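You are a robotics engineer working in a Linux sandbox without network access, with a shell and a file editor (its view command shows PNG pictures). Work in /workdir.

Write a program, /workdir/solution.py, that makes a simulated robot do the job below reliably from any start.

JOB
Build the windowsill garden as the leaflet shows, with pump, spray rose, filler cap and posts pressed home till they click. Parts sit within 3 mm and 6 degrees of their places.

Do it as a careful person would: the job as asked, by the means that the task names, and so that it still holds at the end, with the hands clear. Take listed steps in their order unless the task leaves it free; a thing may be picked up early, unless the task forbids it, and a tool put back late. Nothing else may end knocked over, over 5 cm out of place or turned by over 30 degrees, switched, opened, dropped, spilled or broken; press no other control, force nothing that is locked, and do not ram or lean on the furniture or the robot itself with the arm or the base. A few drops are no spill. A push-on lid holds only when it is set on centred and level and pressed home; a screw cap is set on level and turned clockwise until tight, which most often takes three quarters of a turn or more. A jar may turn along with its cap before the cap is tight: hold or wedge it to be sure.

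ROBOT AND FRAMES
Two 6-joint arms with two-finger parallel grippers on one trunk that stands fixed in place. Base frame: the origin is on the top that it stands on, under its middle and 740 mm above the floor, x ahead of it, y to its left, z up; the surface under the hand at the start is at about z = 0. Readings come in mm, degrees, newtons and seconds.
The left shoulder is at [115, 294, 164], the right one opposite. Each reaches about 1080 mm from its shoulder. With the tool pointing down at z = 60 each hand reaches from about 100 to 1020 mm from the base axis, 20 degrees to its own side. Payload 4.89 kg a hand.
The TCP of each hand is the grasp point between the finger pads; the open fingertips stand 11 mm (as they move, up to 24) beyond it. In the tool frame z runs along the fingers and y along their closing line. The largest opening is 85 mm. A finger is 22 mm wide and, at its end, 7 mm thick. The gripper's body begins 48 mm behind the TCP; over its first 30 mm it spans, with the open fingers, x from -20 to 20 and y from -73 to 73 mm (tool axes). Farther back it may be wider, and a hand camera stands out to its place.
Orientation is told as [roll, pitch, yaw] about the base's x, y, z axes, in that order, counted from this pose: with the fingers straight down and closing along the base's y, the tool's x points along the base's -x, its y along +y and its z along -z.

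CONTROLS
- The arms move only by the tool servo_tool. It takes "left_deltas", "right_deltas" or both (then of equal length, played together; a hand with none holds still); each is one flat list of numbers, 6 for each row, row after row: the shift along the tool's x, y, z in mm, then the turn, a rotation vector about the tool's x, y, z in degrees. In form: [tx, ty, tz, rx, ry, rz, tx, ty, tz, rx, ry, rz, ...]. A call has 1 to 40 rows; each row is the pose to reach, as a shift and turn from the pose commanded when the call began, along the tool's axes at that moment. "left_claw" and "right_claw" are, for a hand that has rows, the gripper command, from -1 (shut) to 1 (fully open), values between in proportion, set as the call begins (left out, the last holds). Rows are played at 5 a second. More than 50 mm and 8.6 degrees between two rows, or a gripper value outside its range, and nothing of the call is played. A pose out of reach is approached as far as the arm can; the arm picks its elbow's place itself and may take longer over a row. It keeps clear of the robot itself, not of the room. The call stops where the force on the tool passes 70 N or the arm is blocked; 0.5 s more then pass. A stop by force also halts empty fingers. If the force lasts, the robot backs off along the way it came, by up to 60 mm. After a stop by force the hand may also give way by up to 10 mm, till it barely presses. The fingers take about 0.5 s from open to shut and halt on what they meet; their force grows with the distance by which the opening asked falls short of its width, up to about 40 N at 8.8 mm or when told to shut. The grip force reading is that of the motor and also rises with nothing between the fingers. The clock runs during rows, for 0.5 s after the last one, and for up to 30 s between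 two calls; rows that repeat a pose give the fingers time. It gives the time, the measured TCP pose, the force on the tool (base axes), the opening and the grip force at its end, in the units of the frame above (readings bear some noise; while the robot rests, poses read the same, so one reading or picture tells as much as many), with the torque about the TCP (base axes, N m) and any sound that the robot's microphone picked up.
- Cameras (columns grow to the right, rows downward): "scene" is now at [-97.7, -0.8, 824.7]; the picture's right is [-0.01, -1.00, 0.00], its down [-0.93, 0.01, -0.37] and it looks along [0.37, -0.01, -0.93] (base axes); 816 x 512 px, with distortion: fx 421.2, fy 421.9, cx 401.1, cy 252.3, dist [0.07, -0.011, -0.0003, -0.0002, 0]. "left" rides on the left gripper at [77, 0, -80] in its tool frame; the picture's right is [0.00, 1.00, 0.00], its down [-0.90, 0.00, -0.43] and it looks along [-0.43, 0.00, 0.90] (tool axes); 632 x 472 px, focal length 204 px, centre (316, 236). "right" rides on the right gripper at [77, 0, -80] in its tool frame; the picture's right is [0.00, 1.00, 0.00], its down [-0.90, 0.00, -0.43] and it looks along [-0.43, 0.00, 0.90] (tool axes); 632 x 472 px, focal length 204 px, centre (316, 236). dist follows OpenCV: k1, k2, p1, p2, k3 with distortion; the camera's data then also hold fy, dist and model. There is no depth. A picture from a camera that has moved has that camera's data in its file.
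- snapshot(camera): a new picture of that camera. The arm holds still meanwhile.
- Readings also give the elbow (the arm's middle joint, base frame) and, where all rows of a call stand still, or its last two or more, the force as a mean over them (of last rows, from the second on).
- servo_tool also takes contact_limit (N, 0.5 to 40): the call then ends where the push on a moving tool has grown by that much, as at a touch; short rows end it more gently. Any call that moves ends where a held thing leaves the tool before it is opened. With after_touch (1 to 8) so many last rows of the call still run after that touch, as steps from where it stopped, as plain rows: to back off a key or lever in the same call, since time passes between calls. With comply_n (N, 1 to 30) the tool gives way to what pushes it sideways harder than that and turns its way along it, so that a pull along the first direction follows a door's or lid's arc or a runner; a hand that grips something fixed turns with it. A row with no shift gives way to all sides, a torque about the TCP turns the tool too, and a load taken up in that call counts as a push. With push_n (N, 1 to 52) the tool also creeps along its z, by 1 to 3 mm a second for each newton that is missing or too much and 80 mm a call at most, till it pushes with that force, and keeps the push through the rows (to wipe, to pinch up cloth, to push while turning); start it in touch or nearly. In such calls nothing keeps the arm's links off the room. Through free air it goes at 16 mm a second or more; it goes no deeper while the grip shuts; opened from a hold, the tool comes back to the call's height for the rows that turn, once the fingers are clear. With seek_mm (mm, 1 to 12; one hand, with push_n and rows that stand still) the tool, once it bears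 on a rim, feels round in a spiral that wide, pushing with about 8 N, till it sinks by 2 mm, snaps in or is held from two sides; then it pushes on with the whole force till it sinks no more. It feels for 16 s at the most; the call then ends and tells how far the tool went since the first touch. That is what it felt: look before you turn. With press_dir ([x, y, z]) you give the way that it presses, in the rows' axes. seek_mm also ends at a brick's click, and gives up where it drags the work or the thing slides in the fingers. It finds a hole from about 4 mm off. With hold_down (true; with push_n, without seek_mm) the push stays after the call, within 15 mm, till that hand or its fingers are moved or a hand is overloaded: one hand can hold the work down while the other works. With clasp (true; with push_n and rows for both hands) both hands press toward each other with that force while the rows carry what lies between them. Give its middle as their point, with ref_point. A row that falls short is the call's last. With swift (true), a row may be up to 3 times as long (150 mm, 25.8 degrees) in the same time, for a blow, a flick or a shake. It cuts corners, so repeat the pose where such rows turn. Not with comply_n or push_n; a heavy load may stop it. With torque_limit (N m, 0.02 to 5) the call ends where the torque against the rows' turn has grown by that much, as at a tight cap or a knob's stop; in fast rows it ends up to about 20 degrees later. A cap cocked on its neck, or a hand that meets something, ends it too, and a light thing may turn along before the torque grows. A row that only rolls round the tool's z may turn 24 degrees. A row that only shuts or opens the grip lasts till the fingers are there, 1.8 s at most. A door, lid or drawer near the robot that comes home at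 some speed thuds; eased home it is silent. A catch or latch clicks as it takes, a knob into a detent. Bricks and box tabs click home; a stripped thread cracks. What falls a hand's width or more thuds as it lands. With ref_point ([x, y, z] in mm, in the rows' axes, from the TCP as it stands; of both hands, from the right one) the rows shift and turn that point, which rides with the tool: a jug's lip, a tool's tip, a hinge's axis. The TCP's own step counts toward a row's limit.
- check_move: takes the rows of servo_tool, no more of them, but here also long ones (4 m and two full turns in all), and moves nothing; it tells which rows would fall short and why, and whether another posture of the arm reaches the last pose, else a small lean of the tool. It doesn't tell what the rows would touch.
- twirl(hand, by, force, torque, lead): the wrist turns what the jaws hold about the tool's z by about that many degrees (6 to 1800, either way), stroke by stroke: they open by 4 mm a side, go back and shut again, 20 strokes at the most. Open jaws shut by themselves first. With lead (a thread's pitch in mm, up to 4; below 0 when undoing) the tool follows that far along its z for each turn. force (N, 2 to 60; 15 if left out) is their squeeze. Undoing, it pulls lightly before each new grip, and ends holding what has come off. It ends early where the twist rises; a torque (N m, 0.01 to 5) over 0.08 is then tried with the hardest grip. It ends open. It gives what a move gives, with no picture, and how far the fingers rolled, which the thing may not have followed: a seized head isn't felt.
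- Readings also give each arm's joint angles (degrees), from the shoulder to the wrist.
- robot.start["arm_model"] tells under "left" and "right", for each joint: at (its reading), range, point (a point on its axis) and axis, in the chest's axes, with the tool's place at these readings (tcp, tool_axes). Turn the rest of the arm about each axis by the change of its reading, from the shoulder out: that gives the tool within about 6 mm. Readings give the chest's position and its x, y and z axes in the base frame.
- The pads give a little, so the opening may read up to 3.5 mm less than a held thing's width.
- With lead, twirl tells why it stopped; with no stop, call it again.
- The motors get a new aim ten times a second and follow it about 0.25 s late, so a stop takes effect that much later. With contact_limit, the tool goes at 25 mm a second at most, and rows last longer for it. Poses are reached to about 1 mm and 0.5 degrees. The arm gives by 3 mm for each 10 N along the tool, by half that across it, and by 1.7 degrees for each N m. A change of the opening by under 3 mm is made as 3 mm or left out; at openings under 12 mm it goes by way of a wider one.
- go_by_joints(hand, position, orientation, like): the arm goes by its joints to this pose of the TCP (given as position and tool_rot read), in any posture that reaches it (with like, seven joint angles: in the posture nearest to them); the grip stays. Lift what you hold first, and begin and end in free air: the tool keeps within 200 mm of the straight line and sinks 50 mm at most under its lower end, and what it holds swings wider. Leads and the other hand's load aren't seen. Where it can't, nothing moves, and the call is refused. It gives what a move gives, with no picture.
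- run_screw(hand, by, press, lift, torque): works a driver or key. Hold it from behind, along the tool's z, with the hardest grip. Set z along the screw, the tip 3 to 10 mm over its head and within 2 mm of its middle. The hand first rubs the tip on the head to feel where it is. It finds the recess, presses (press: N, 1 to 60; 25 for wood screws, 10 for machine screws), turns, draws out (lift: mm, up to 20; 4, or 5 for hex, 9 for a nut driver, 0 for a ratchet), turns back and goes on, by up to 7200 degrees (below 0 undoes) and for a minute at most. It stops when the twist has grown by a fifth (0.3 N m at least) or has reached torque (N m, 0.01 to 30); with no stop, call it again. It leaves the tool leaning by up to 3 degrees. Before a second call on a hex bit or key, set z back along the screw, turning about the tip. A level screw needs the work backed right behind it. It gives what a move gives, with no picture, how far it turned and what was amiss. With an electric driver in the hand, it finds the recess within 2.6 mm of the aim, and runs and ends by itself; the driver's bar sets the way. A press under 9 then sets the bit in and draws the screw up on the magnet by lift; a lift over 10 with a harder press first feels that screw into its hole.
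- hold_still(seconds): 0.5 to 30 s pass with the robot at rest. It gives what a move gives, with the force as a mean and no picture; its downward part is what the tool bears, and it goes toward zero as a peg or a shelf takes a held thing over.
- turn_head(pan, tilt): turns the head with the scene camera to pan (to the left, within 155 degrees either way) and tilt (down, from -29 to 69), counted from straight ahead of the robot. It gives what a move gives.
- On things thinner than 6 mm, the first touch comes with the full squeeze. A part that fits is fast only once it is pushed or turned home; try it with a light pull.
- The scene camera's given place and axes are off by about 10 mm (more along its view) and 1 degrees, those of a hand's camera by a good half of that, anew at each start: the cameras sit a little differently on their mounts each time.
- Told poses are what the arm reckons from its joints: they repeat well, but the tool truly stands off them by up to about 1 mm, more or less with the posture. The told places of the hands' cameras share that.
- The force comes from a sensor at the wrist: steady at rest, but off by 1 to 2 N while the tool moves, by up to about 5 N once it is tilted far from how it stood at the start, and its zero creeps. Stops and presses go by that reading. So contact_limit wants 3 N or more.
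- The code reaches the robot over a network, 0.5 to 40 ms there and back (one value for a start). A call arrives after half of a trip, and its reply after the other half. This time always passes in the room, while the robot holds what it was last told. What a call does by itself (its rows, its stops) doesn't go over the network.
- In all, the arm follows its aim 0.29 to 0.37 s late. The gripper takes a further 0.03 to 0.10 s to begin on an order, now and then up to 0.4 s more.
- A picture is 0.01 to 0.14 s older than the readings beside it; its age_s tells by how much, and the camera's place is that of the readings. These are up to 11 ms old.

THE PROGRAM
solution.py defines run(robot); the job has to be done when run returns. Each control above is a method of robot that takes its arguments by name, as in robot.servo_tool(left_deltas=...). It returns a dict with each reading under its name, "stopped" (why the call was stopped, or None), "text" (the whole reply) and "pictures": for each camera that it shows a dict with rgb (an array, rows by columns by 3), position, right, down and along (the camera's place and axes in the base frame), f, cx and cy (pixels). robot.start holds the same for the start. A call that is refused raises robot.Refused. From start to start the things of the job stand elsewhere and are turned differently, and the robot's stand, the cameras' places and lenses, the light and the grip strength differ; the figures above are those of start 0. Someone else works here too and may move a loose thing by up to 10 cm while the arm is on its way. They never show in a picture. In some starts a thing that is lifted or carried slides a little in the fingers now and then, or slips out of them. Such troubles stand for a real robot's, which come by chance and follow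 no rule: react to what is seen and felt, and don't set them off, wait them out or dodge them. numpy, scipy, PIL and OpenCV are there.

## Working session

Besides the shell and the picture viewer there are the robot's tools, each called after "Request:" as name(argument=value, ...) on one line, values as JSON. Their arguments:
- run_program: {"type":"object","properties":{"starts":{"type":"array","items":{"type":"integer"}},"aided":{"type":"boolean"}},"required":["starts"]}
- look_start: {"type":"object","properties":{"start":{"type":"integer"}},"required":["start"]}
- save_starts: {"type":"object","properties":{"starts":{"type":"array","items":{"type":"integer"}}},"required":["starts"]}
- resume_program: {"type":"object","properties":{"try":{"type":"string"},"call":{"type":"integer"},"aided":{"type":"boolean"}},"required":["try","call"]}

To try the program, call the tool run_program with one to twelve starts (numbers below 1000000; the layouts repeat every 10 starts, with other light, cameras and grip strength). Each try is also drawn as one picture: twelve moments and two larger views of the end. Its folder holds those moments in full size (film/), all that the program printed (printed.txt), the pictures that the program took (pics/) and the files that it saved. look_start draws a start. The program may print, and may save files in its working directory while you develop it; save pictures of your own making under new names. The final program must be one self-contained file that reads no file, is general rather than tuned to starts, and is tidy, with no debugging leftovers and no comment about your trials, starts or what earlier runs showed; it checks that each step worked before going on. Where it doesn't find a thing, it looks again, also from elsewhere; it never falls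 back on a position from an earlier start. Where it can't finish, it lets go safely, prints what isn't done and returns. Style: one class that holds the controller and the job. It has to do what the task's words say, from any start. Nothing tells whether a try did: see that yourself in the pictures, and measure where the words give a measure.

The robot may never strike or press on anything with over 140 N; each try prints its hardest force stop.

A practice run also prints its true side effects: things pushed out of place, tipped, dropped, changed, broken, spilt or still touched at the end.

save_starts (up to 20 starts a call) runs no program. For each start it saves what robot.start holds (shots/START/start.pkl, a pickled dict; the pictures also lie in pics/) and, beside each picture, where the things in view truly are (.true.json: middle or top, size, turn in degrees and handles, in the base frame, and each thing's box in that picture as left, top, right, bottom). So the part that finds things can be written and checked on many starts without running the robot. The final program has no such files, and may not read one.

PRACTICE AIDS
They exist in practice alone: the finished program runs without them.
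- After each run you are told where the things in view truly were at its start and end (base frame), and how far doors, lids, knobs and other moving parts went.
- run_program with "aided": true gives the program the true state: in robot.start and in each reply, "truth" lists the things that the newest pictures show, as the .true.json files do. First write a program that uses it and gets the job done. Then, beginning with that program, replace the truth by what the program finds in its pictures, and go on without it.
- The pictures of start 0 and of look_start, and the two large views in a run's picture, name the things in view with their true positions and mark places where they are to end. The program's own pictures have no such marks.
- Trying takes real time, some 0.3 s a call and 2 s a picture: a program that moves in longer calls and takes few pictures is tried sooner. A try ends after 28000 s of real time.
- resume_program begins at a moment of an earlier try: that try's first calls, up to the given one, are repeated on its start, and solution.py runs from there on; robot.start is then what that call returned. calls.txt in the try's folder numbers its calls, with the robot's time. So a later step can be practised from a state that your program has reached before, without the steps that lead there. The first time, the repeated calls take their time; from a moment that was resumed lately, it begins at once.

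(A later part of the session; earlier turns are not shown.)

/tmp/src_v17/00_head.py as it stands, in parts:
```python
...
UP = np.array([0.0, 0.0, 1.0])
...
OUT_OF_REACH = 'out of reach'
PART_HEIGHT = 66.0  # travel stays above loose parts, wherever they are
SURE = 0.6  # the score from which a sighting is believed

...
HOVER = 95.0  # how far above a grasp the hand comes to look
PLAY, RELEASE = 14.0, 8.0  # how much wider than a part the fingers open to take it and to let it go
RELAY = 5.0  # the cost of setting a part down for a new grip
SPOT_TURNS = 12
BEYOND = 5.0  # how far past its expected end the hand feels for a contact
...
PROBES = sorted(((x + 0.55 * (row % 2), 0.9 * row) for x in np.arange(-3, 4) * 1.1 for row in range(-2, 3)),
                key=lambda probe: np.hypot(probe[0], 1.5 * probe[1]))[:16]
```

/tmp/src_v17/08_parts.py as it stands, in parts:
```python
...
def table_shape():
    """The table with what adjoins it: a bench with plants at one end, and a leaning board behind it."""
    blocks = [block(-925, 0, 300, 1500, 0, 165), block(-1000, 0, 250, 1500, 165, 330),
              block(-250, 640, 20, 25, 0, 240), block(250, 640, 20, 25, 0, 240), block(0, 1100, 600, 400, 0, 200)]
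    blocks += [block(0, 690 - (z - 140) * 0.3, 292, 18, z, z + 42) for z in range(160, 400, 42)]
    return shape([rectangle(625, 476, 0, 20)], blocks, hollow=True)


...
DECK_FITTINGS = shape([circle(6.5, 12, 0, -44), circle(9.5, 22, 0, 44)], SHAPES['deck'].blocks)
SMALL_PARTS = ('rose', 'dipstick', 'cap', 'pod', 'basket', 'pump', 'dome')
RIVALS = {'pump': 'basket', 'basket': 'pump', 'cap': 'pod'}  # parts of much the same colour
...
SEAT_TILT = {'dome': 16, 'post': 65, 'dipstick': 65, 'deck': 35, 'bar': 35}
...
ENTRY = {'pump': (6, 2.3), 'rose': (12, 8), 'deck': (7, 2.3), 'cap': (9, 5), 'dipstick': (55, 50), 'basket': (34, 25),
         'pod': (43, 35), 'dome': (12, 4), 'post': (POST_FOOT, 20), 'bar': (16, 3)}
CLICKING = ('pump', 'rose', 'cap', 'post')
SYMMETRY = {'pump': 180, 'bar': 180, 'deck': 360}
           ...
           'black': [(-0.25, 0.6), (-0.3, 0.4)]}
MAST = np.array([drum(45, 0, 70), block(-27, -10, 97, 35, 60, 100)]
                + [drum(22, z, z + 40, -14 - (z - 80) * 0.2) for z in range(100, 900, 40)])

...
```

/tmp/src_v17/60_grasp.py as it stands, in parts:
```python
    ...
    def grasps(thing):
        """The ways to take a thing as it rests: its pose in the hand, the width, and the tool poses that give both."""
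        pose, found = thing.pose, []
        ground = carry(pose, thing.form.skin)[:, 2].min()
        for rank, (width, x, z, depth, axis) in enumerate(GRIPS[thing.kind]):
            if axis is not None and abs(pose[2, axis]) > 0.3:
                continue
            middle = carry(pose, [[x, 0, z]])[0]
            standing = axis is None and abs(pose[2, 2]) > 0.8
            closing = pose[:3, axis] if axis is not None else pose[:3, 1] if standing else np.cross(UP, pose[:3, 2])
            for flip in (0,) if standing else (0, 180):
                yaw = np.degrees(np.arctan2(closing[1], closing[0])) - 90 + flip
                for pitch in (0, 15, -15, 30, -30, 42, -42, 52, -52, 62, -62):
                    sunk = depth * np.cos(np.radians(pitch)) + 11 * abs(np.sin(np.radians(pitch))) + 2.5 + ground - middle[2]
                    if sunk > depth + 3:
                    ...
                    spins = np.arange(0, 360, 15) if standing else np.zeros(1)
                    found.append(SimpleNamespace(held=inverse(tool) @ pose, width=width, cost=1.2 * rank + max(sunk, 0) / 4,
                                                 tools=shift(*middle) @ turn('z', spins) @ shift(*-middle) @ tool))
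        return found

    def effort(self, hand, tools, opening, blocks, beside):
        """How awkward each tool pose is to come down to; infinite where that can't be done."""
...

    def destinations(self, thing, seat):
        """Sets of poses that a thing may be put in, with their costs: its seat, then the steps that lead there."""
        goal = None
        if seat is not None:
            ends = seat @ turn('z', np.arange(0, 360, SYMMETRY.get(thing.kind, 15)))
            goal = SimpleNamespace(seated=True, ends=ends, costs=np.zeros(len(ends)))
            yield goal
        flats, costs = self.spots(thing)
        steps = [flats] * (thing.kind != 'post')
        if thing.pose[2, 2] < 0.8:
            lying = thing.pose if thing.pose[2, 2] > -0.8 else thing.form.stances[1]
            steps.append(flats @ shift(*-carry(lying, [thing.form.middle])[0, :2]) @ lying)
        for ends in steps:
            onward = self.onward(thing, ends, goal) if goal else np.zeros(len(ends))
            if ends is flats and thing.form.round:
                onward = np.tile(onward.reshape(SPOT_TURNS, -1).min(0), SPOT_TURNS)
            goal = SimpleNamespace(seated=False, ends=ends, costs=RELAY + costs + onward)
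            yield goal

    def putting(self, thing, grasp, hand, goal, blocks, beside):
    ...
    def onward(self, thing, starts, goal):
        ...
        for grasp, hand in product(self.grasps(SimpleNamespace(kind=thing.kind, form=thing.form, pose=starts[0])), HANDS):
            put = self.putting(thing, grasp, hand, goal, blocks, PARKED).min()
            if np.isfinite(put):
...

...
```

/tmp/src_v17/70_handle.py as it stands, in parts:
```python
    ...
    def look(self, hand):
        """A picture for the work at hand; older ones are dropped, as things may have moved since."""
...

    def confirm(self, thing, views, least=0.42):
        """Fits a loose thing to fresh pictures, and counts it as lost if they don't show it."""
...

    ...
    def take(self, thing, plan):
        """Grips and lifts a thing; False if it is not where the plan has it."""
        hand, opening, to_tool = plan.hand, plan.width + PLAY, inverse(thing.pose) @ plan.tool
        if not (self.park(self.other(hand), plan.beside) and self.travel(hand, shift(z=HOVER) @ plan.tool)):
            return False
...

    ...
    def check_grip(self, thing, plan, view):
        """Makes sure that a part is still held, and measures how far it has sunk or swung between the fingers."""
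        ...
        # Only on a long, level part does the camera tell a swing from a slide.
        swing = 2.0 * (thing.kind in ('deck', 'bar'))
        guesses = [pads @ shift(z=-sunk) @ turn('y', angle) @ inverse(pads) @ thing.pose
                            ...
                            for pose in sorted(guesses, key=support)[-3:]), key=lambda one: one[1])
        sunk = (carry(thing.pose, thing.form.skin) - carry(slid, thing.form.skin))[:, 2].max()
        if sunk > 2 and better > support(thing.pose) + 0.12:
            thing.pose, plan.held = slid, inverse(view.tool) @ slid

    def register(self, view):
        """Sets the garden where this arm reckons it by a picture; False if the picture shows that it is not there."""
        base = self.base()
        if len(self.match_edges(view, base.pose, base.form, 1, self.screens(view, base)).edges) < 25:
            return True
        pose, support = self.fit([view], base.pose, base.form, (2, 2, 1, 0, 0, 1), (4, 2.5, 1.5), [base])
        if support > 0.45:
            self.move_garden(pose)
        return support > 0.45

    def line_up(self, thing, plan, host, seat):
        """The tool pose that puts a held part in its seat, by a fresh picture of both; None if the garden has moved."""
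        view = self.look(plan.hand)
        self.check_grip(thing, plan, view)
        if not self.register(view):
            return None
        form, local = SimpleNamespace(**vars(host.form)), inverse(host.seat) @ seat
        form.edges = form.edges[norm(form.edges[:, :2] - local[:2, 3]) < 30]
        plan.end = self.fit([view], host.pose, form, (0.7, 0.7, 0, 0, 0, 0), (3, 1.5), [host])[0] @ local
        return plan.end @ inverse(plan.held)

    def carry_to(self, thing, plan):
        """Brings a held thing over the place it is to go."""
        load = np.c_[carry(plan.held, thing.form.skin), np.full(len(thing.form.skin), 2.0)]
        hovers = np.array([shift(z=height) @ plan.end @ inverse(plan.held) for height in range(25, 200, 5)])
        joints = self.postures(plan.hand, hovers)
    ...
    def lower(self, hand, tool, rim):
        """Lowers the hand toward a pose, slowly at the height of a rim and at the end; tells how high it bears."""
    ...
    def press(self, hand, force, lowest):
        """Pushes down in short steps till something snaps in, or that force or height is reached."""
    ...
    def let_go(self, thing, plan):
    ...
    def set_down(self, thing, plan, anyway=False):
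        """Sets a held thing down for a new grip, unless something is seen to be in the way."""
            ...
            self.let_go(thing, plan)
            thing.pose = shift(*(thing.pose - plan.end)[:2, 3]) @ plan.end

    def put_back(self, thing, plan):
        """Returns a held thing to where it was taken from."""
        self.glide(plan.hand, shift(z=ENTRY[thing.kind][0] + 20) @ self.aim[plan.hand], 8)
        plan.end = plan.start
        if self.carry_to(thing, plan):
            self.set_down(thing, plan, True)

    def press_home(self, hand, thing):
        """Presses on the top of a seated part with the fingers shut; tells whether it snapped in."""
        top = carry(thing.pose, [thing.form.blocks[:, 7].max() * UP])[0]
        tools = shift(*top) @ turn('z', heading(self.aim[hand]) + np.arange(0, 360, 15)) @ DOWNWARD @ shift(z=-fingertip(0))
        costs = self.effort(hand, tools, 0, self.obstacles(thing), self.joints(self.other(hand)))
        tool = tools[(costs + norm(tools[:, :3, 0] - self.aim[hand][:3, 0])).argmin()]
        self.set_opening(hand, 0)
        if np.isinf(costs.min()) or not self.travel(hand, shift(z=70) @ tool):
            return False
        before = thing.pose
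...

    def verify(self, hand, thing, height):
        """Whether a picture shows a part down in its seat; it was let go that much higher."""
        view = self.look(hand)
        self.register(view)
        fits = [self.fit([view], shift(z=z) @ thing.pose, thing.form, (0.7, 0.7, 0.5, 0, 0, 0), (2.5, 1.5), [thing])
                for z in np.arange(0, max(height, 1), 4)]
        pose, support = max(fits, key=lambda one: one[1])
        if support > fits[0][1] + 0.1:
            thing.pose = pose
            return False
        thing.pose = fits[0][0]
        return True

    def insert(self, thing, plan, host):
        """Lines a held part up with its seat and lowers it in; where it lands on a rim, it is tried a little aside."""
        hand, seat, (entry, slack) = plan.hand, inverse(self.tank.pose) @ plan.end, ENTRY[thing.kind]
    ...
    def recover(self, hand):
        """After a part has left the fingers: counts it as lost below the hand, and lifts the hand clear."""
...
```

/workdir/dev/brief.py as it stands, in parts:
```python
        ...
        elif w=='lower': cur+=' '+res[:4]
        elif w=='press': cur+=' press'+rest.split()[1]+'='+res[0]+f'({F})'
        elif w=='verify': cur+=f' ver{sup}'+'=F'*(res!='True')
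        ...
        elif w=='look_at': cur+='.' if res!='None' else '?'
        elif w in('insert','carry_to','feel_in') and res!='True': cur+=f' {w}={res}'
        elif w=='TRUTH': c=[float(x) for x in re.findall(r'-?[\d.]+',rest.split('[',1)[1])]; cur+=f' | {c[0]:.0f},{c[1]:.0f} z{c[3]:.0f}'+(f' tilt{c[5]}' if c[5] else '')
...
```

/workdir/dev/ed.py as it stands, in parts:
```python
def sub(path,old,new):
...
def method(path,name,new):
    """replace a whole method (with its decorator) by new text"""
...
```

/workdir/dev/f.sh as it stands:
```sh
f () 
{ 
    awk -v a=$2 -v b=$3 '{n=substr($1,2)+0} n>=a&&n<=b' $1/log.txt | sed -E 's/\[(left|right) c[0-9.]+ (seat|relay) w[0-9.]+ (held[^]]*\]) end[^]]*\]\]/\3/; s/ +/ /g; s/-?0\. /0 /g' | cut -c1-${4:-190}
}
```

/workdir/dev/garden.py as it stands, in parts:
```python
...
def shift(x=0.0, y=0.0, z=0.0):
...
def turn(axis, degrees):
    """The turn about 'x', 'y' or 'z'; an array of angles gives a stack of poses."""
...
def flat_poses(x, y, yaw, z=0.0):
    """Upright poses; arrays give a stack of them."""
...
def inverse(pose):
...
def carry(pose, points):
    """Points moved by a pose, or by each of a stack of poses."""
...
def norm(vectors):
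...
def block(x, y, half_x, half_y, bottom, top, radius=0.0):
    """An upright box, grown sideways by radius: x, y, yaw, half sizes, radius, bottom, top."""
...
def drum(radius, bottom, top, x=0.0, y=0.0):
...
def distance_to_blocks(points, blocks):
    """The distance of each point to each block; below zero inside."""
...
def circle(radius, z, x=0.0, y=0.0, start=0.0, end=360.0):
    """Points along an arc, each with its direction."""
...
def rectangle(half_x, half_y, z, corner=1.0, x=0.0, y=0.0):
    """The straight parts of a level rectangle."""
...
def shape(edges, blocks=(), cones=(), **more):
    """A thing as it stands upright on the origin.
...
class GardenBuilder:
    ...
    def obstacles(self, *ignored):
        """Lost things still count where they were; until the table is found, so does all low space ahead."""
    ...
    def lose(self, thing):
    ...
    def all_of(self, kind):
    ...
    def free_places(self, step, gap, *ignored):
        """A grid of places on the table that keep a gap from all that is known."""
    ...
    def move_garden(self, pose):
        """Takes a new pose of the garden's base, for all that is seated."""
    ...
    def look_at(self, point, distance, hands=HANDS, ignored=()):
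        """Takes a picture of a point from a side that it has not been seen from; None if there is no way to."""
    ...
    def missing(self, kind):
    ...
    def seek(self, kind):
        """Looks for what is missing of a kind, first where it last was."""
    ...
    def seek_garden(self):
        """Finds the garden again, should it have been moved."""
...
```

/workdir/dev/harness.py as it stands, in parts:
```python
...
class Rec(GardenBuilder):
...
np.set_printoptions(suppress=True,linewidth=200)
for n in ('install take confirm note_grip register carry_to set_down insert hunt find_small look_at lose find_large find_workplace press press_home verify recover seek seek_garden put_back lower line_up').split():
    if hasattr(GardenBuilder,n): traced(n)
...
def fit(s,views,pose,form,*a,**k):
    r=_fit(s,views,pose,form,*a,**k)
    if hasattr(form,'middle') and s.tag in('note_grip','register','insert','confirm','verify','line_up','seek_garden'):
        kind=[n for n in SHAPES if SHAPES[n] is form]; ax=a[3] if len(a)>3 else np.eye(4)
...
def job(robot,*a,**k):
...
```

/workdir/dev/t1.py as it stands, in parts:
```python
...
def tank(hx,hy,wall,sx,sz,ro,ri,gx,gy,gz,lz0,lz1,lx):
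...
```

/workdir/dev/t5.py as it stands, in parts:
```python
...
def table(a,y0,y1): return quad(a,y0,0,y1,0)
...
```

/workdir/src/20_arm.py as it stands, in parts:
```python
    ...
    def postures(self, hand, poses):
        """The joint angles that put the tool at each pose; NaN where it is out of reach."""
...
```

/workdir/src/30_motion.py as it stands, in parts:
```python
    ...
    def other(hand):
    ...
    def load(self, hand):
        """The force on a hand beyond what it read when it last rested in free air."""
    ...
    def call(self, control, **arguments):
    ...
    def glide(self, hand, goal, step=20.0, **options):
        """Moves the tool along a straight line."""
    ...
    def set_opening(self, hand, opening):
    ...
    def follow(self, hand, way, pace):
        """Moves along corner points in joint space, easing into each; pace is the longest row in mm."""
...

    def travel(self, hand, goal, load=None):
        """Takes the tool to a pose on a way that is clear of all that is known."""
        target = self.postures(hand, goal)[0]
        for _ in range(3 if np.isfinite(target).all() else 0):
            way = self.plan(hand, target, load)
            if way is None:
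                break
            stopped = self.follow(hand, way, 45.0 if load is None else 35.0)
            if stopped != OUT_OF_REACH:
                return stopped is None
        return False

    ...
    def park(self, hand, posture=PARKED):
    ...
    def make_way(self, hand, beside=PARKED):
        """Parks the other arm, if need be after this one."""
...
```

```bash
cd /workdir/dev && python3 - <<'EOF'
from ed import *
method('30_motion.py','travel','''
    def travel(self, hand, goal, load=None):
        """Takes the tool to a pose on a way that is clear of all that is known."""
        target = self.postures(hand, goal)[0]
        for _ in range(2 if np.isfinite(target).all() else 0):
            way = self.plan(hand, target, load)
            stopped = self.follow(hand, way, 45.0 if load is None else 35.0) if way else OUT_OF_REACH
            if stopped != OUT_OF_REACH:
                return stopped is None
        return False
''')
# ---- grasp choice
sub('08_parts.py',"CLICKING = (","LONG_PARTS = ('deck', 'bar')  # they hide their seats, and swing in the fingers when one end bears\nCLICKING = (")
sub('60_grasp.py','''found.append(SimpleNamespace(held=inverse(tool) @ pose, width=width, cost=1.2 * rank + max(sunk, 0) / 4,
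''','''held = inverse(tool) @ pose
                    seats = x == 0 and -held[2, 2] > np.cos(np.radians(SEAT_TILT.get(thing.kind, 2)))
                    found.append(SimpleNamespace(held=held, width=width, seats=seats, cost=1.2 * rank + max(sunk, 0) / 4,
''')
method('60_grasp.py','putting','''
    def putting(self, grasp, hand, goal, blocks, beside):
        """What it costs to put a thing that is held in this way into each pose of a set."""
        if goal.seated and not grasp.seats:
            return np.full(len(goal.ends), np.inf)
        return goal.costs + self.effort(hand, goal.ends @ inverse(grasp.held), grasp.width + RELEASE, blocks, beside)
''')
s=open('../src/60_grasp.py').read().replace('self.putting(thing, grasp','self.putting(grasp'); open('../src/60_grasp.py','w').write(s)
method('60_grasp.py','spots','''
    def spots(self, thing, stance):
        """Poses at free places near the tank in which a thing can be set down for a new grip, with their costs."""
        stance = shift(*-carry(stance, [thing.form.middle])[0, :2], -carry(stance, thing.form.skin)[:, 2].min()) @ stance
        size = norm(carry(stance, thing.form.skin)[:, :2]).max()
        places, blocks = self.free_places(40, 20, thing), self.obstacles(thing)
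        room = distance_to_blocks(places + 20 * UP, blocks).min(1) - size
        headroom = distance_to_blocks(places + 130 * UP, blocks).min(1)
        rim = (TABLE - np.abs(carry(inverse(self.table.pose), places)[:, :2])).min(1) - size
        cost = (norm(places - self.tank.pose[:3, 3]) / 300 + 3 * (norm(places - thing.pose[:3, 3]) < 60)
                + ([80, 100, 250] / np.maximum(np.c_[room - 15, headroom, rim], 1)).sum(1))
        chosen = []
        for index in cost.argsort():
            if len(chosen) < 14 and (norm(places[chosen] - places[index]) > 100).all():
                chosen.append(index)
        chosen, yaws = (axis.ravel() for axis in np.meshgrid(chosen, np.arange(SPOT_TURNS) * 360 / SPOT_TURNS))
        ends = flat_poses(*places[chosen, :2].T, yaws) @ stance
        blocked = distance_to_blocks(carry(ends, thing.form.skin), blocks).min(axis=(1, 2)) < 25
        return SimpleNamespace(seated=False, ends=ends, costs=np.where(blocked, np.inf, RELAY + cost[chosen] - cost.min()))
''')
method('60_grasp.py','destinations','''
    def destinations(self, thing, seat):
        """Sets of poses that a thing may be put in, with their costs: its seat, then the steps that lead there."""
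        goal = None
        if seat is not None:
            ends = seat @ turn('z', np.arange(0, 360, SYMMETRY.get(thing.kind, 15)))
            goal = SimpleNamespace(seated=True, ends=ends, costs=np.zeros(len(ends)))
            yield goal
        stances = [np.eye(4)] * (thing.kind != 'post')
        if thing.pose[2, 2] < 0.8:
            stances.append(thing.pose if thing.pose[2, 2] > -0.8 else thing.form.stances[1])
        for stance in stances:
            step = self.spots(thing, stance)
            onward = self.onward(thing, step.ends, goal) if goal else np.zeros(len(step.ends))
            if thing.form.round and stance[2, 2] == 1:
                onward = np.tile(onward.reshape(SPOT_TURNS, -1).min(0), SPOT_TURNS)
            goal, step.costs = step, step.costs + onward
            yield goal
''')
sub('00_head.py',"PART_HEIGHT =","TABLE = np.array([625.0, 476.0])  # half its length and depth\nPART_HEIGHT =")
sub('08_parts.py','rectangle(625, 476, 0, 20)','rectangle(*TABLE, 0, 20)')
sub('08_parts.py',"""block(-27, -10, 97, 35, 60, 100)]
""","""block(-27, -10, 97, 35, 60, 100)]
""")
# ---- handling
sub('70_handle.py','self.park(self.other(hand), plan.beside) and','self.make_way(hand, plan.beside) and')
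sub('70_handle.py',"(thing.kind in ('deck', 'bar'))","(thing.kind in LONG_PARTS)")
sub('70_handle.py','''        sunk = (carry(thing.pose, thing.form.skin) - carry(slid, thing.form.skin))[:, 2].max()
        if sunk > 2 and better > support(thing.pose) + 0.12:
''','''        moved = np.abs(carry(thing.pose, thing.form.skin) - carry(slid, thing.form.skin))[:, 2].max()
        if moved > 2 and better > support(thing.pose) + 0.1 + 0.008 * min(moved, 15):
''')
method('70_handle.py','register','''
    def register(self, view):
        """Sets the garden where this arm reckons it by a picture; False if the picture doesn't show it there."""
        base = self.base()
        grounded = shift(z=-self.tank.pose[2, 3]) @ base.pose
        pose, support = self.fit([view], grounded, base.form, (2, 2, 1, 0, 0, 1), (4, 2.5, 1.5), [base])
        if support > 0.45:
            self.move_garden(pose)
        return support > 0.45

    def preview(self, thing, plan):
        """Measures the seat of a long part with the empty hand, from the same place above it as the part will be."""
        hand, place = plan.hand, inverse(self.tank.pose) @ plan.end
        if not (self.make_way(hand, plan.beside) and self.travel(hand, shift(z=HOVER) @ plan.end @ inverse(plan.held))):
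            return False
        self.set_opening(hand, plan.width + PLAY)
        view = self.look(hand)
        if not self.register(view):
            self.seek_garden()
            return False
        plan.end = self.tank.pose @ place
        if thing.kind == 'bar':
            plan.end = self.fit([view], plan.end, POST_TOPS, (2, 2, 0, 0, 0, 1), (4, 2.5, 1.5), self.all_of('post'))[0]
        return True
''')
method('70_handle.py','line_up','''
    def line_up(self, thing, plan):
        """Takes a fresh picture of a held part and the garden; None if the garden is not where it was."""
        view, place = self.look(plan.hand), inverse(self.tank.pose) @ plan.end
        self.check_grip(thing, plan, view)
        if thing.kind not in LONG_PARTS and not self.register(view):
            return None
        plan.end = self.tank.pose @ place
        return view

    def find_seat(self, view, host, seat):
        """Where a picture shows a seat, going by the edges of its host around it."""
        form, local = SimpleNamespace(**vars(host.form)), inverse(host.seat) @ seat
        form.edges = form.edges[norm(form.edges[:, :2] - local[:2, 3]) < 30]
        return self.fit([view], host.pose, form, (0.7, 0.7, 0, 0, 0, 0), (3, 1.5), [host])[0] @ local
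''')
method('70_handle.py','put_back','''
    def put_back(self, thing, plan):
        """Sets a held thing down where it was taken from, else at a free place, else right below the hand."""
        self.glide(plan.hand, shift(z=ENTRY[thing.kind][0] + 20) @ self.aim[plan.hand], 8)
        goal = self.spots(thing, thing.form.stances[1] if thing.kind == 'post' else plan.start)
        goal.ends, goal.costs = np.r_[[plan.start], goal.ends], np.r_[0, goal.costs]
        costs = self.putting(plan, plan.hand, goal, self.obstacles(), plan.beside)
        for index in costs.argsort()[:3]:
            plan.end = goal.ends[index]
            if np.isfinite(costs[index]) and self.carry_to(thing, plan):
                break
        else:
            here = self.tool(plan.hand) @ plan.held
            plan.end = shift(z=-carry(here, thing.form.skin)[:, 2].min()) @ here
        self.set_down(thing, plan, True)
''')
method('70_handle.py','verify','''
    def verify(self, hand, thing, height):
        """Whether pictures show a part down in its seat; it was let go that much higher."""
        views = [self.look(hand)]
        self.register(views[0])
        for _ in range(3):
            fits = [self.fit(views, shift(z=z) @ thing.pose, thing.form, (0.7, 0.7, 0.5, 0, 0, 0), (2.5, 1.5), [thing])
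                    for z in np.arange(0, max(height, 1), 4)]
            thing.pose, support = max(fits, key=lambda one: one[1] + 0.1 * (one is fits[0]))
            if support > PRESENT:
                return thing.pose is fits[0][0]
            thing.pose, views = fits[0][0], [self.look_at(carry(thing.pose, [thing.form.middle])[0], 220) or views[0]]
        self.lose(thing)
        return False
''')
sub('70_handle.py','least=0.42','least=PRESENT')
sub('00_head.py',"SURE = 0.6  # the score from which a sighting is believed","SURE, PRESENT = 0.6, 0.42  # the scores from which a new sighting is believed, and a thing counts as still there")
method('70_handle.py','insert','''
    def catches(self, hand, tool):
        """Lowers a long part to a pose just past a rim; tells whether an end of it bears there."""
        torque = np.array(self.state[hand + '_ft_torque'])
        self.glide(hand, shift(z=(self.aim[hand] - tool)[2, 3]) @ tool, 3)
        self.glide(hand, tool, 1.5)
        self.call('hold_still', seconds=0.5)
        return self.load(hand)[2] > 4 or norm((self.state[hand + '_ft_torque'] - torque)[:2]) > 0.3

    def insert(self, thing, plan, host, seat):
        """Lines a held part up with its seat and lowers it in; where it lands on a rim, it is tried a little aside."""
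        hand, long, (entry, slack) = plan.hand, thing.kind in LONG_PARTS, ENTRY[thing.kind]
        self.heard = ''
        for index, (x, y) in enumerate(PROBES[:1] * 2 + PROBES):
            view = self.line_up(thing, plan)
            if view is None:
                return False
            if index < 2 and not long:
                plan.end = self.find_seat(view, host, seat)
            tool = plan.end @ inverse(plan.held)
            tool = shift(*(x * tool[:3, 0] + y * tool[:3, 1])[:2]) @ tool
            if index < 2:
                self.glide(hand, shift(z=entry + (25, 7)[index]) @ tool, 5, contact_limit=5)
                continue
            height = entry if long and self.catches(hand, shift(z=entry - 4) @ tool) else self.lower(hand, tool, entry)
            if 1 - BEYOND < height < slack:
                break
            self.glide(hand, shift(z=max(entry, height) + 6) @ tool, 4)
        else:
            return False
        snapped = thing.kind in CLICKING and self.press(hand, 28, tool[2, 3] - 2.5)
        self.let_go(thing, plan)
        thing.seat, thing.pose = seat, plan.end
        if not (snapped or self.press_home(hand, thing) if thing.kind in CLICKING else self.verify(hand, thing, height)):
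            thing.seat = None
        return thing.seat is not None
''')
method('70_handle.py','install','''
    def attempt(self, thing, plan, host):
        """Carries a plan out, and leaves the hand empty; tells whether all went as planned."""
        seat = inverse(self.tank.pose) @ plan.end
        if plan.seated and thing.kind in LONG_PARTS and not self.preview(thing, plan) or not self.take(thing, plan):
            return False
        arrived = self.carry_to(thing, plan)
        if arrived and (self.insert(thing, plan, host, seat) if plan.seated else self.set_down(thing, plan)):
            return True
        if self.carried:
            self.put_back(thing, plan)
            if arrived and plan.seated:
                self.seek_garden()
        return False

    def install(self, kind, host_kind, place):
        """One step of the leaflet; tells whether it was done."""
        failures = 0
        for _ in range(16):
            seat = self.tank.pose @ shift(*place)
            host = min((thing for thing in self.all_of(host_kind) if thing.seat is not None),
                       key=lambda thing: norm(thing.pose[:3, 3] - seat[:3, 3]))
            options = self.options(kind, seat, failures)
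            if not options:
                if not self.missing(kind) or failures > 8:
                    return False
                self.seek(kind)
                failures += 3 * self.missing(kind)
                continue
            plan, thing = min(options, key=lambda option: option[0].cost)
            try:
                failures += not self.attempt(thing, plan, host)
            except InterruptedError:
                self.recover(plan.hand)
            if thing.seat is not None:
                return True
        return False
''')
sub('70_handle.py','''            thing.pose = shift(*(thing.pose - plan.end)[:2, 3]) @ plan.end
''','''            thing.pose = shift(*(thing.pose - plan.end)[:2, 3]) @ plan.end
        return self.carried is None
''')
sub('08_parts.py',"SMALL_PARTS = (","""POST_TOPS = shape([circle(radius, z, x) for x in (-153, 153) for radius, z in ((6.9, 0), (3.4, 14))],
                  [drum(radius, bottom, top, x) for x in (-153, 153) for radius, bottom, top in ((6.9, -99, 0), (3.4, 0, 14))])
SMALL_PARTS = (""")
s=open('harness.py').read().replace("put_back lower line_up'","put_back lower preview catches find_seat'").replace("'line_up','seek_garden')","'find_seat','preview','seek_garden')")
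open('harness.py','w').write(s)
s=open('brief.py').read().replace("        elif w=='press':","        elif w=='catches': cur+=' X'*(res=='True')\n        elif w=='press':").replace("'carry_to','feel_in')","'carry_to','preview')")
open('brief.py','w').write(s)
EOF
./build.sh; python3 -c "
import pickle; print(pickle.load(open('/workdir/runs/017_start28/state19.pkl','rb'))['call'])"
cat > ../solution.py <<'EOF'
import sys; sys.path.insert(0,'/workdir/dev')
from harness import *
class Look(Rec):
    def install(s,*a):
        for p in s.all_of('post'):
            for k in range(3): s.look_at(carry(p.pose,[[0,0,150]])[0],130,['right'],[p])
        return Rec.install(s,*a)
def run(robot): job(robot,19,20,resume='/workdir/runs/017_start28/state19.pkl',cls=Look)
EOF
export OMP_NUM_THREADS=1; python3 t10.py 1 8 4| sed -E 's/ (bas|pod|dom|pos|cap|dip|dec|ros)[LR][0-9]( |$)/ /g; s/ (bas|pod|dom|pos|cap|dip|dec|ros)[LR][0-9]( |$)/ /g'
```

```text
1730 dev/garden.py
961
1 pum>R28 pum>R19t30 pumR3 dipR5 bas>R14t15 pod>L19t42 pod>R16t30 pod>R19t42 domL4 barL11t15p25 15s
8 pum>R29 pum>R20t30 pumR3 dipR5 basL6 podL6 domR10 dom>R19t30 barR10t15 13s
4 pum>L24t42 pumR3 ros>R13t15 dipL7 basL6 podR8p25 domR4 domR6p25 domL12t15p-75 bar>L24t15p-75 barL3 9s
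```

Request:
resume_program(try="017_start28", call=961, aided=true)

```text
start 28: the program ran to its end; ended at 3520 s after 1309 calls; force stops 0; side effects: none; picture: runs/018_start28/film.png
truly, at the start (base frame, mm): planting deck middle [335.0, -359.0, 16.0], turned 44.0 degrees; slotted basket middle [482.0, 30.0, 23.0], turned 104.0 degrees; cress pod middle [836.0, 87.0, 32.0], turned 58.0 degrees; growing dome middle [233.0, 164.0, 22.0], turned -88.0 degrees; slotted basket middle [711.0, 162.0, 23.0], turned -177.0 degrees; cress pod middle [749.0, -78.0, 32.0], turned 175.0 degrees; slotted basket middle [401.0, 151.0, 23.0], turned -120.0 degrees; cress pod middle [728.0, -4.0, 32.0], turned -31.0 degrees; growing dome middle [-201.0, -29.0, 22.0], turned 133.0 degrees; slotted basket middle [782.0, 214.0, 23.0], turned -1.0 degrees; cress pod middle [576.0, 43.0, 32.0], turned -171.0 degrees; growing dome middle [76.0, 76.0, 22.0], turned -95.0 degrees; dipstick middle [348.0, 65.0, 35.0], turned 2.0 degrees; lamp bar middle [-93.0, -121.0, 8.0], turned -84.0 degrees; small pump middle [685.0, -92.0, 16.0], turned -27.0 degrees; spray rose middle [668.0, 53.0, 13.0], turned -151.0 degrees
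truly, at the end (base frame, mm): planting deck middle [320.0, -99.0, 77.0], turned -174.0 degrees; slotted basket middle [225.0, -142.0, 62.0], turned 117.0 degrees; cress pod middle [225.0, -143.0, 74.0], turned 4.0 degrees; growing dome middle [414.0, -57.0, 95.0], turned -97.0 degrees; slotted basket middle [219.0, -76.0, 62.0], turned 141.0 degrees; cress pod middle [220.0, -75.0, 74.0], turned -150.0 degrees; growing dome middle [225.0, -143.0, 95.0], turned 61.0 degrees; slotted basket middle [421.0, -123.0, 62.0], turned -141.0 degrees; cress pod middle [421.0, -123.0, 74.0], turned -99.0 degrees; growing dome middle [220.0, -75.0, 95.0], turned 81.0 degrees; slotted basket middle [414.0, -57.0, 62.0], turned -71.0 degrees; cress pod middle [415.0, -57.0, 74.0], turned -166.0 degrees; growing dome middle [421.0, -123.0, 95.0], turned -59.0 degrees; dipstick middle [315.0, -56.0, 53.0], turned -22.0 degrees; lamp bar middle [299.0, -102.0, 162.0], turned -174.0 degrees; filler cap middle [324.0, -143.0, 83.0], turned -18.0 degrees
FAILED step 19 ('bar', 'tank', (0, 0, 172))
sim 3520s real 5049s cpu 81s mem 177MB calls 1309 pics 237
```

```bash
cd /workdir/dev; python3 brief.py 018_start28 | cut -c1-1200; cd ../runs; . ../dev/f.sh; f 018_start28 0 75 190 | grep -v "confirm\|play" | head -30; cd ../dev; python3 t24.py 018_start28 post 3 9 15 23
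```

```text
== 018_start28
survey
[0 t1691] 19 bar:...... take(R 10.1s) X X X <slid [ 0.  -0.1  0.1] 0.8> X X X X X X X X X X X <slid [-0.  -0.1 -0.2] 0.7> X X insert=False -0.3 put_back... seek_garden take(R 3.7s) X X 7.78 <slid [ 0.2  0.2 -0.5] 2.0> X X 7.15 <slid [0.3 0.  0.4] 2.3> X X X X 8.61 <slid [ 0.2 -0.1  0.1] 1.8> X X X X X insert=False <slid [-0.3  0.1 -4.5] 2.6> -0.1 put_back... seek_garden take(L 4.9s) X X X X X X X X X X X X X X X X insert=False -0.4 put_back... seek_garden take(L 5.6s) X X X X 7.62 <slid [0.2 0.3 0.3] 1.9> X X X X X X <slid [-0.1 -0.6 -0.4] 0.8> X X X X 7.54 insert=False <slid [0.2 0.3 0.7] 1.8> -0.1 put_back... seek_garden take(L 4.9s) X X <slid [ 0.1 -0.  -0.4] 0.6> X X X X X X X X X X 7.83 <slid [ 0.2 -0.4  0.5] 1.7> X X <slid [ 0.1  0.3 -0.1] 0.7> X insert=False -0.2 put_back... seek_garden take(L 7.9s) X X X X X X X X X X X X X X X X insert=False 0.24 put_back... seek_garden take(L 7.1s) X X X X X X X X X X X X X X X X insert=False 1.11 put_back... seek_garden take(R 8.3s) X X X X X X X X X 8.07 <slid [0.3 0.1 0. ] 2.2> X X X 9.63 7.83 <slid [ 0.3 -0.2 -0.1] 2.4> X insert=False <slid [-0.3  0.3 -4.4] 2.6> -0.7 put_back... seek_garden take(R 6.8s) X X X X 7.24 7.34 <slid [ 0.1  
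[0 t1691] STEP 19 bar tank (0, 0, 172)
[3 t1694] look_at [ 169. -113.7 173.6] 130 (right) (<post [ 169. -113.7 23.6]>) -> v0
[6 t1701] look_at [ 169. -113.7 173.6] 130 (right) (<post [ 169. -113.7 23.6]>) -> v1
[10 t1710] look_at [ 169. -113.7 173.6] 130 (right) (<post [ 169. -113.7 23.6]>) -> v2
[13 t1715] look_at [472.2 -83.3 173.6] 130 (right) (<post [472.2 -83.3 23.6]>) -> v3
[16 t1721] look_at [472.2 -83.3 173.6] 130 (right) (<post [472.2 -83.3 23.6]>) -> v4
[20 t1731] look_at [472.2 -83.3 173.6] 130 (right) (<post [472.2 -83.3 23.6]>) -> v5
[24 t1737] fit deck (v6) moved [-0.24 -0.28 -0.23] [ 0 0 -0.23] sup 0.83
[24 t1737] register v6 -> True
[24 t1737] fit (v6) moved [ 0.83 -0.11 0 ] [ 0 0 -0.13] sup 0.75
[24 t1737] preview <bar [-96.5 -96. 0 ]> held[ -2.9 0 -27.7 -23.5 0 -178.5] -> True
[28 t1744] fit bar (v7) moved [0.89 0.09 0 ] [ 0 0 -0.04] sup 0.91
[32 t1751] fit bar (v7 v8) moved [ 0.56 -7.13 0 ] [0 0 0.04] sup 0.82
[36 t1755] fit bar (v9) moved [ 0.56 0 0 ] [0 0 -0.06] sup 0.72
[36 t1755] note_grip <bar [ -95.2 -102.7 -0.4]> held[ -2.3 0 -27.8 23.5 0 178.4] v9 -> None
[38 t1759] take <bar [ -95.2 -102.7 -0.4]> held[ -2.3 0 -27.8 23.5 0 178.4] -> True
[40 t1772] carry_to <bar [ -95.2 -102.7 -0.4]> held[ -2.3 0 -27.8 23.5 0 178.4] -> True
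[42 t1773] check_grip v10 [0.85 0.85]
[45 t1776] check_grip v11 [0.86 0.86]
[48 t1778] check_grip v12 [0.82 0.82]
[51 t1783] catches right [315.68 -99.88 211.23 -7.97 164.82 1.05] -> True
[54 t1786] check_grip v13 [0.8 0.8]
[57 t1790] catches right [316.73 -99.77 211.23 -7.97 164.82 1.05] -> True
[60 t1793] check_grip v14 [0.79 0.79]
[63 t1797] catches right [314.62 -99.98 211.23 -7.97 164.82 1.05] -> True
[66 t1800] check_grip v15 [0.73 0.87]
[66 t1800] NOTE slid [ 0 -0.1 0.1] 0.8
[69 t1804] catches right [ 316.1 -100.62 211.1 -7.81 164.05 1.08] -> True
[72 t1807] check_grip v16 [0.75 0.75]
[75 t1811] catches right [315.93 -98.83 211.1 -7.81 164.05 1.08] -> True
```

View /workdir/dev/m1.png

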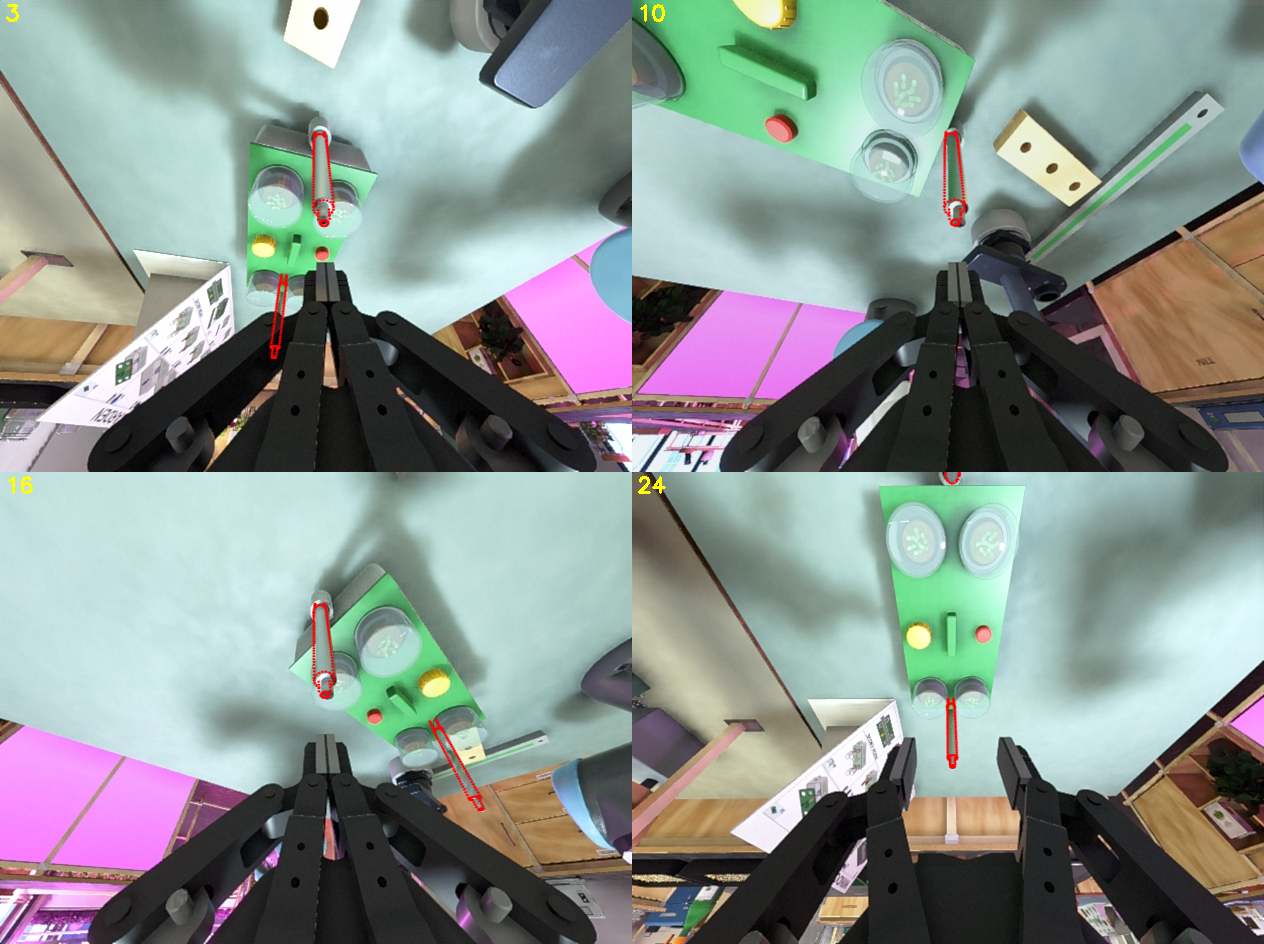

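```bash
cd /workdir; ls; ls src dev runs; wc -l src/*
```

```text
dev
pics
runs
shots
solution.py
src
start0
dev:
__pycache__
bench.pkl
brief.py
build.sh
cal0.pkl
cal1.pkl
cal2.pkl
cal3.pkl
cal4.pkl
cal5.pkl
cal6.pkl
cal7.pkl
cal8.pkl
cal9.pkl
calB.py
ed.py
f.sh
garden.py
harness.py
lib.py
m1.png
m2.png
meas.py
mkbench.py
mkworld.py
mont.py
mount3.pkl
o1
o2
sheet.py
t1.py
t10.py
t11.py
t12.py
t13.py
t14.py
t15.py
t16.py
t17.py
t18.py
t19.py
t2.py
t20.py
t21.py
t22.py
t23.py
t24.py
t25.py
t26.py
t3.py
t4.py
t5.py
t6.py
t7.py
t8.py
t9.py
world0.pkl
world1.pkl
world2.pkl
world3.pkl
world4.pkl
world5.pkl
world6.pkl
world7.pkl
world8.pkl
world9.pkl

runs:
002_start1
004_start0
005_start0
006_start3
007_start3
008_start0
008_start1
008_start2
008_start3
008_start4
008_start5
008_start6
008_start7
008_start8
008_start9
009_start0
009_start1
009_start6
010_start0
010_start3
011_start3
012_start3
013_start0
013_start13
013_start5
014_start21
014_start22
014_start24
014_start26
015_start21
015_start22
015_start24
015_start26
016_start0
017_start21
017_start24
017_start26
017_start28
018_start28

src:
00_head.py
05_math.py
07_shapes.py
08_parts.py
10_class.py
20_arm.py
30_motion.py
40_vision.py
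45_detect.py
50_world.py
55_survey.py
60_grasp.py
70_handle.py
   44 src/00_head.py
   99 src/05_math.py
   60 src/07_shapes.py
  106 src/08_parts.py
   18 src/10_class.py
  161 src/20_arm.py
  107 src/30_motion.py
  266 src/40_vision.py
  132 src/45_detect.py
   78 src/50_world.py
  205 src/55_survey.py
  127 src/60_grasp.py
  327 src/70_handle.py
 1730 total
```

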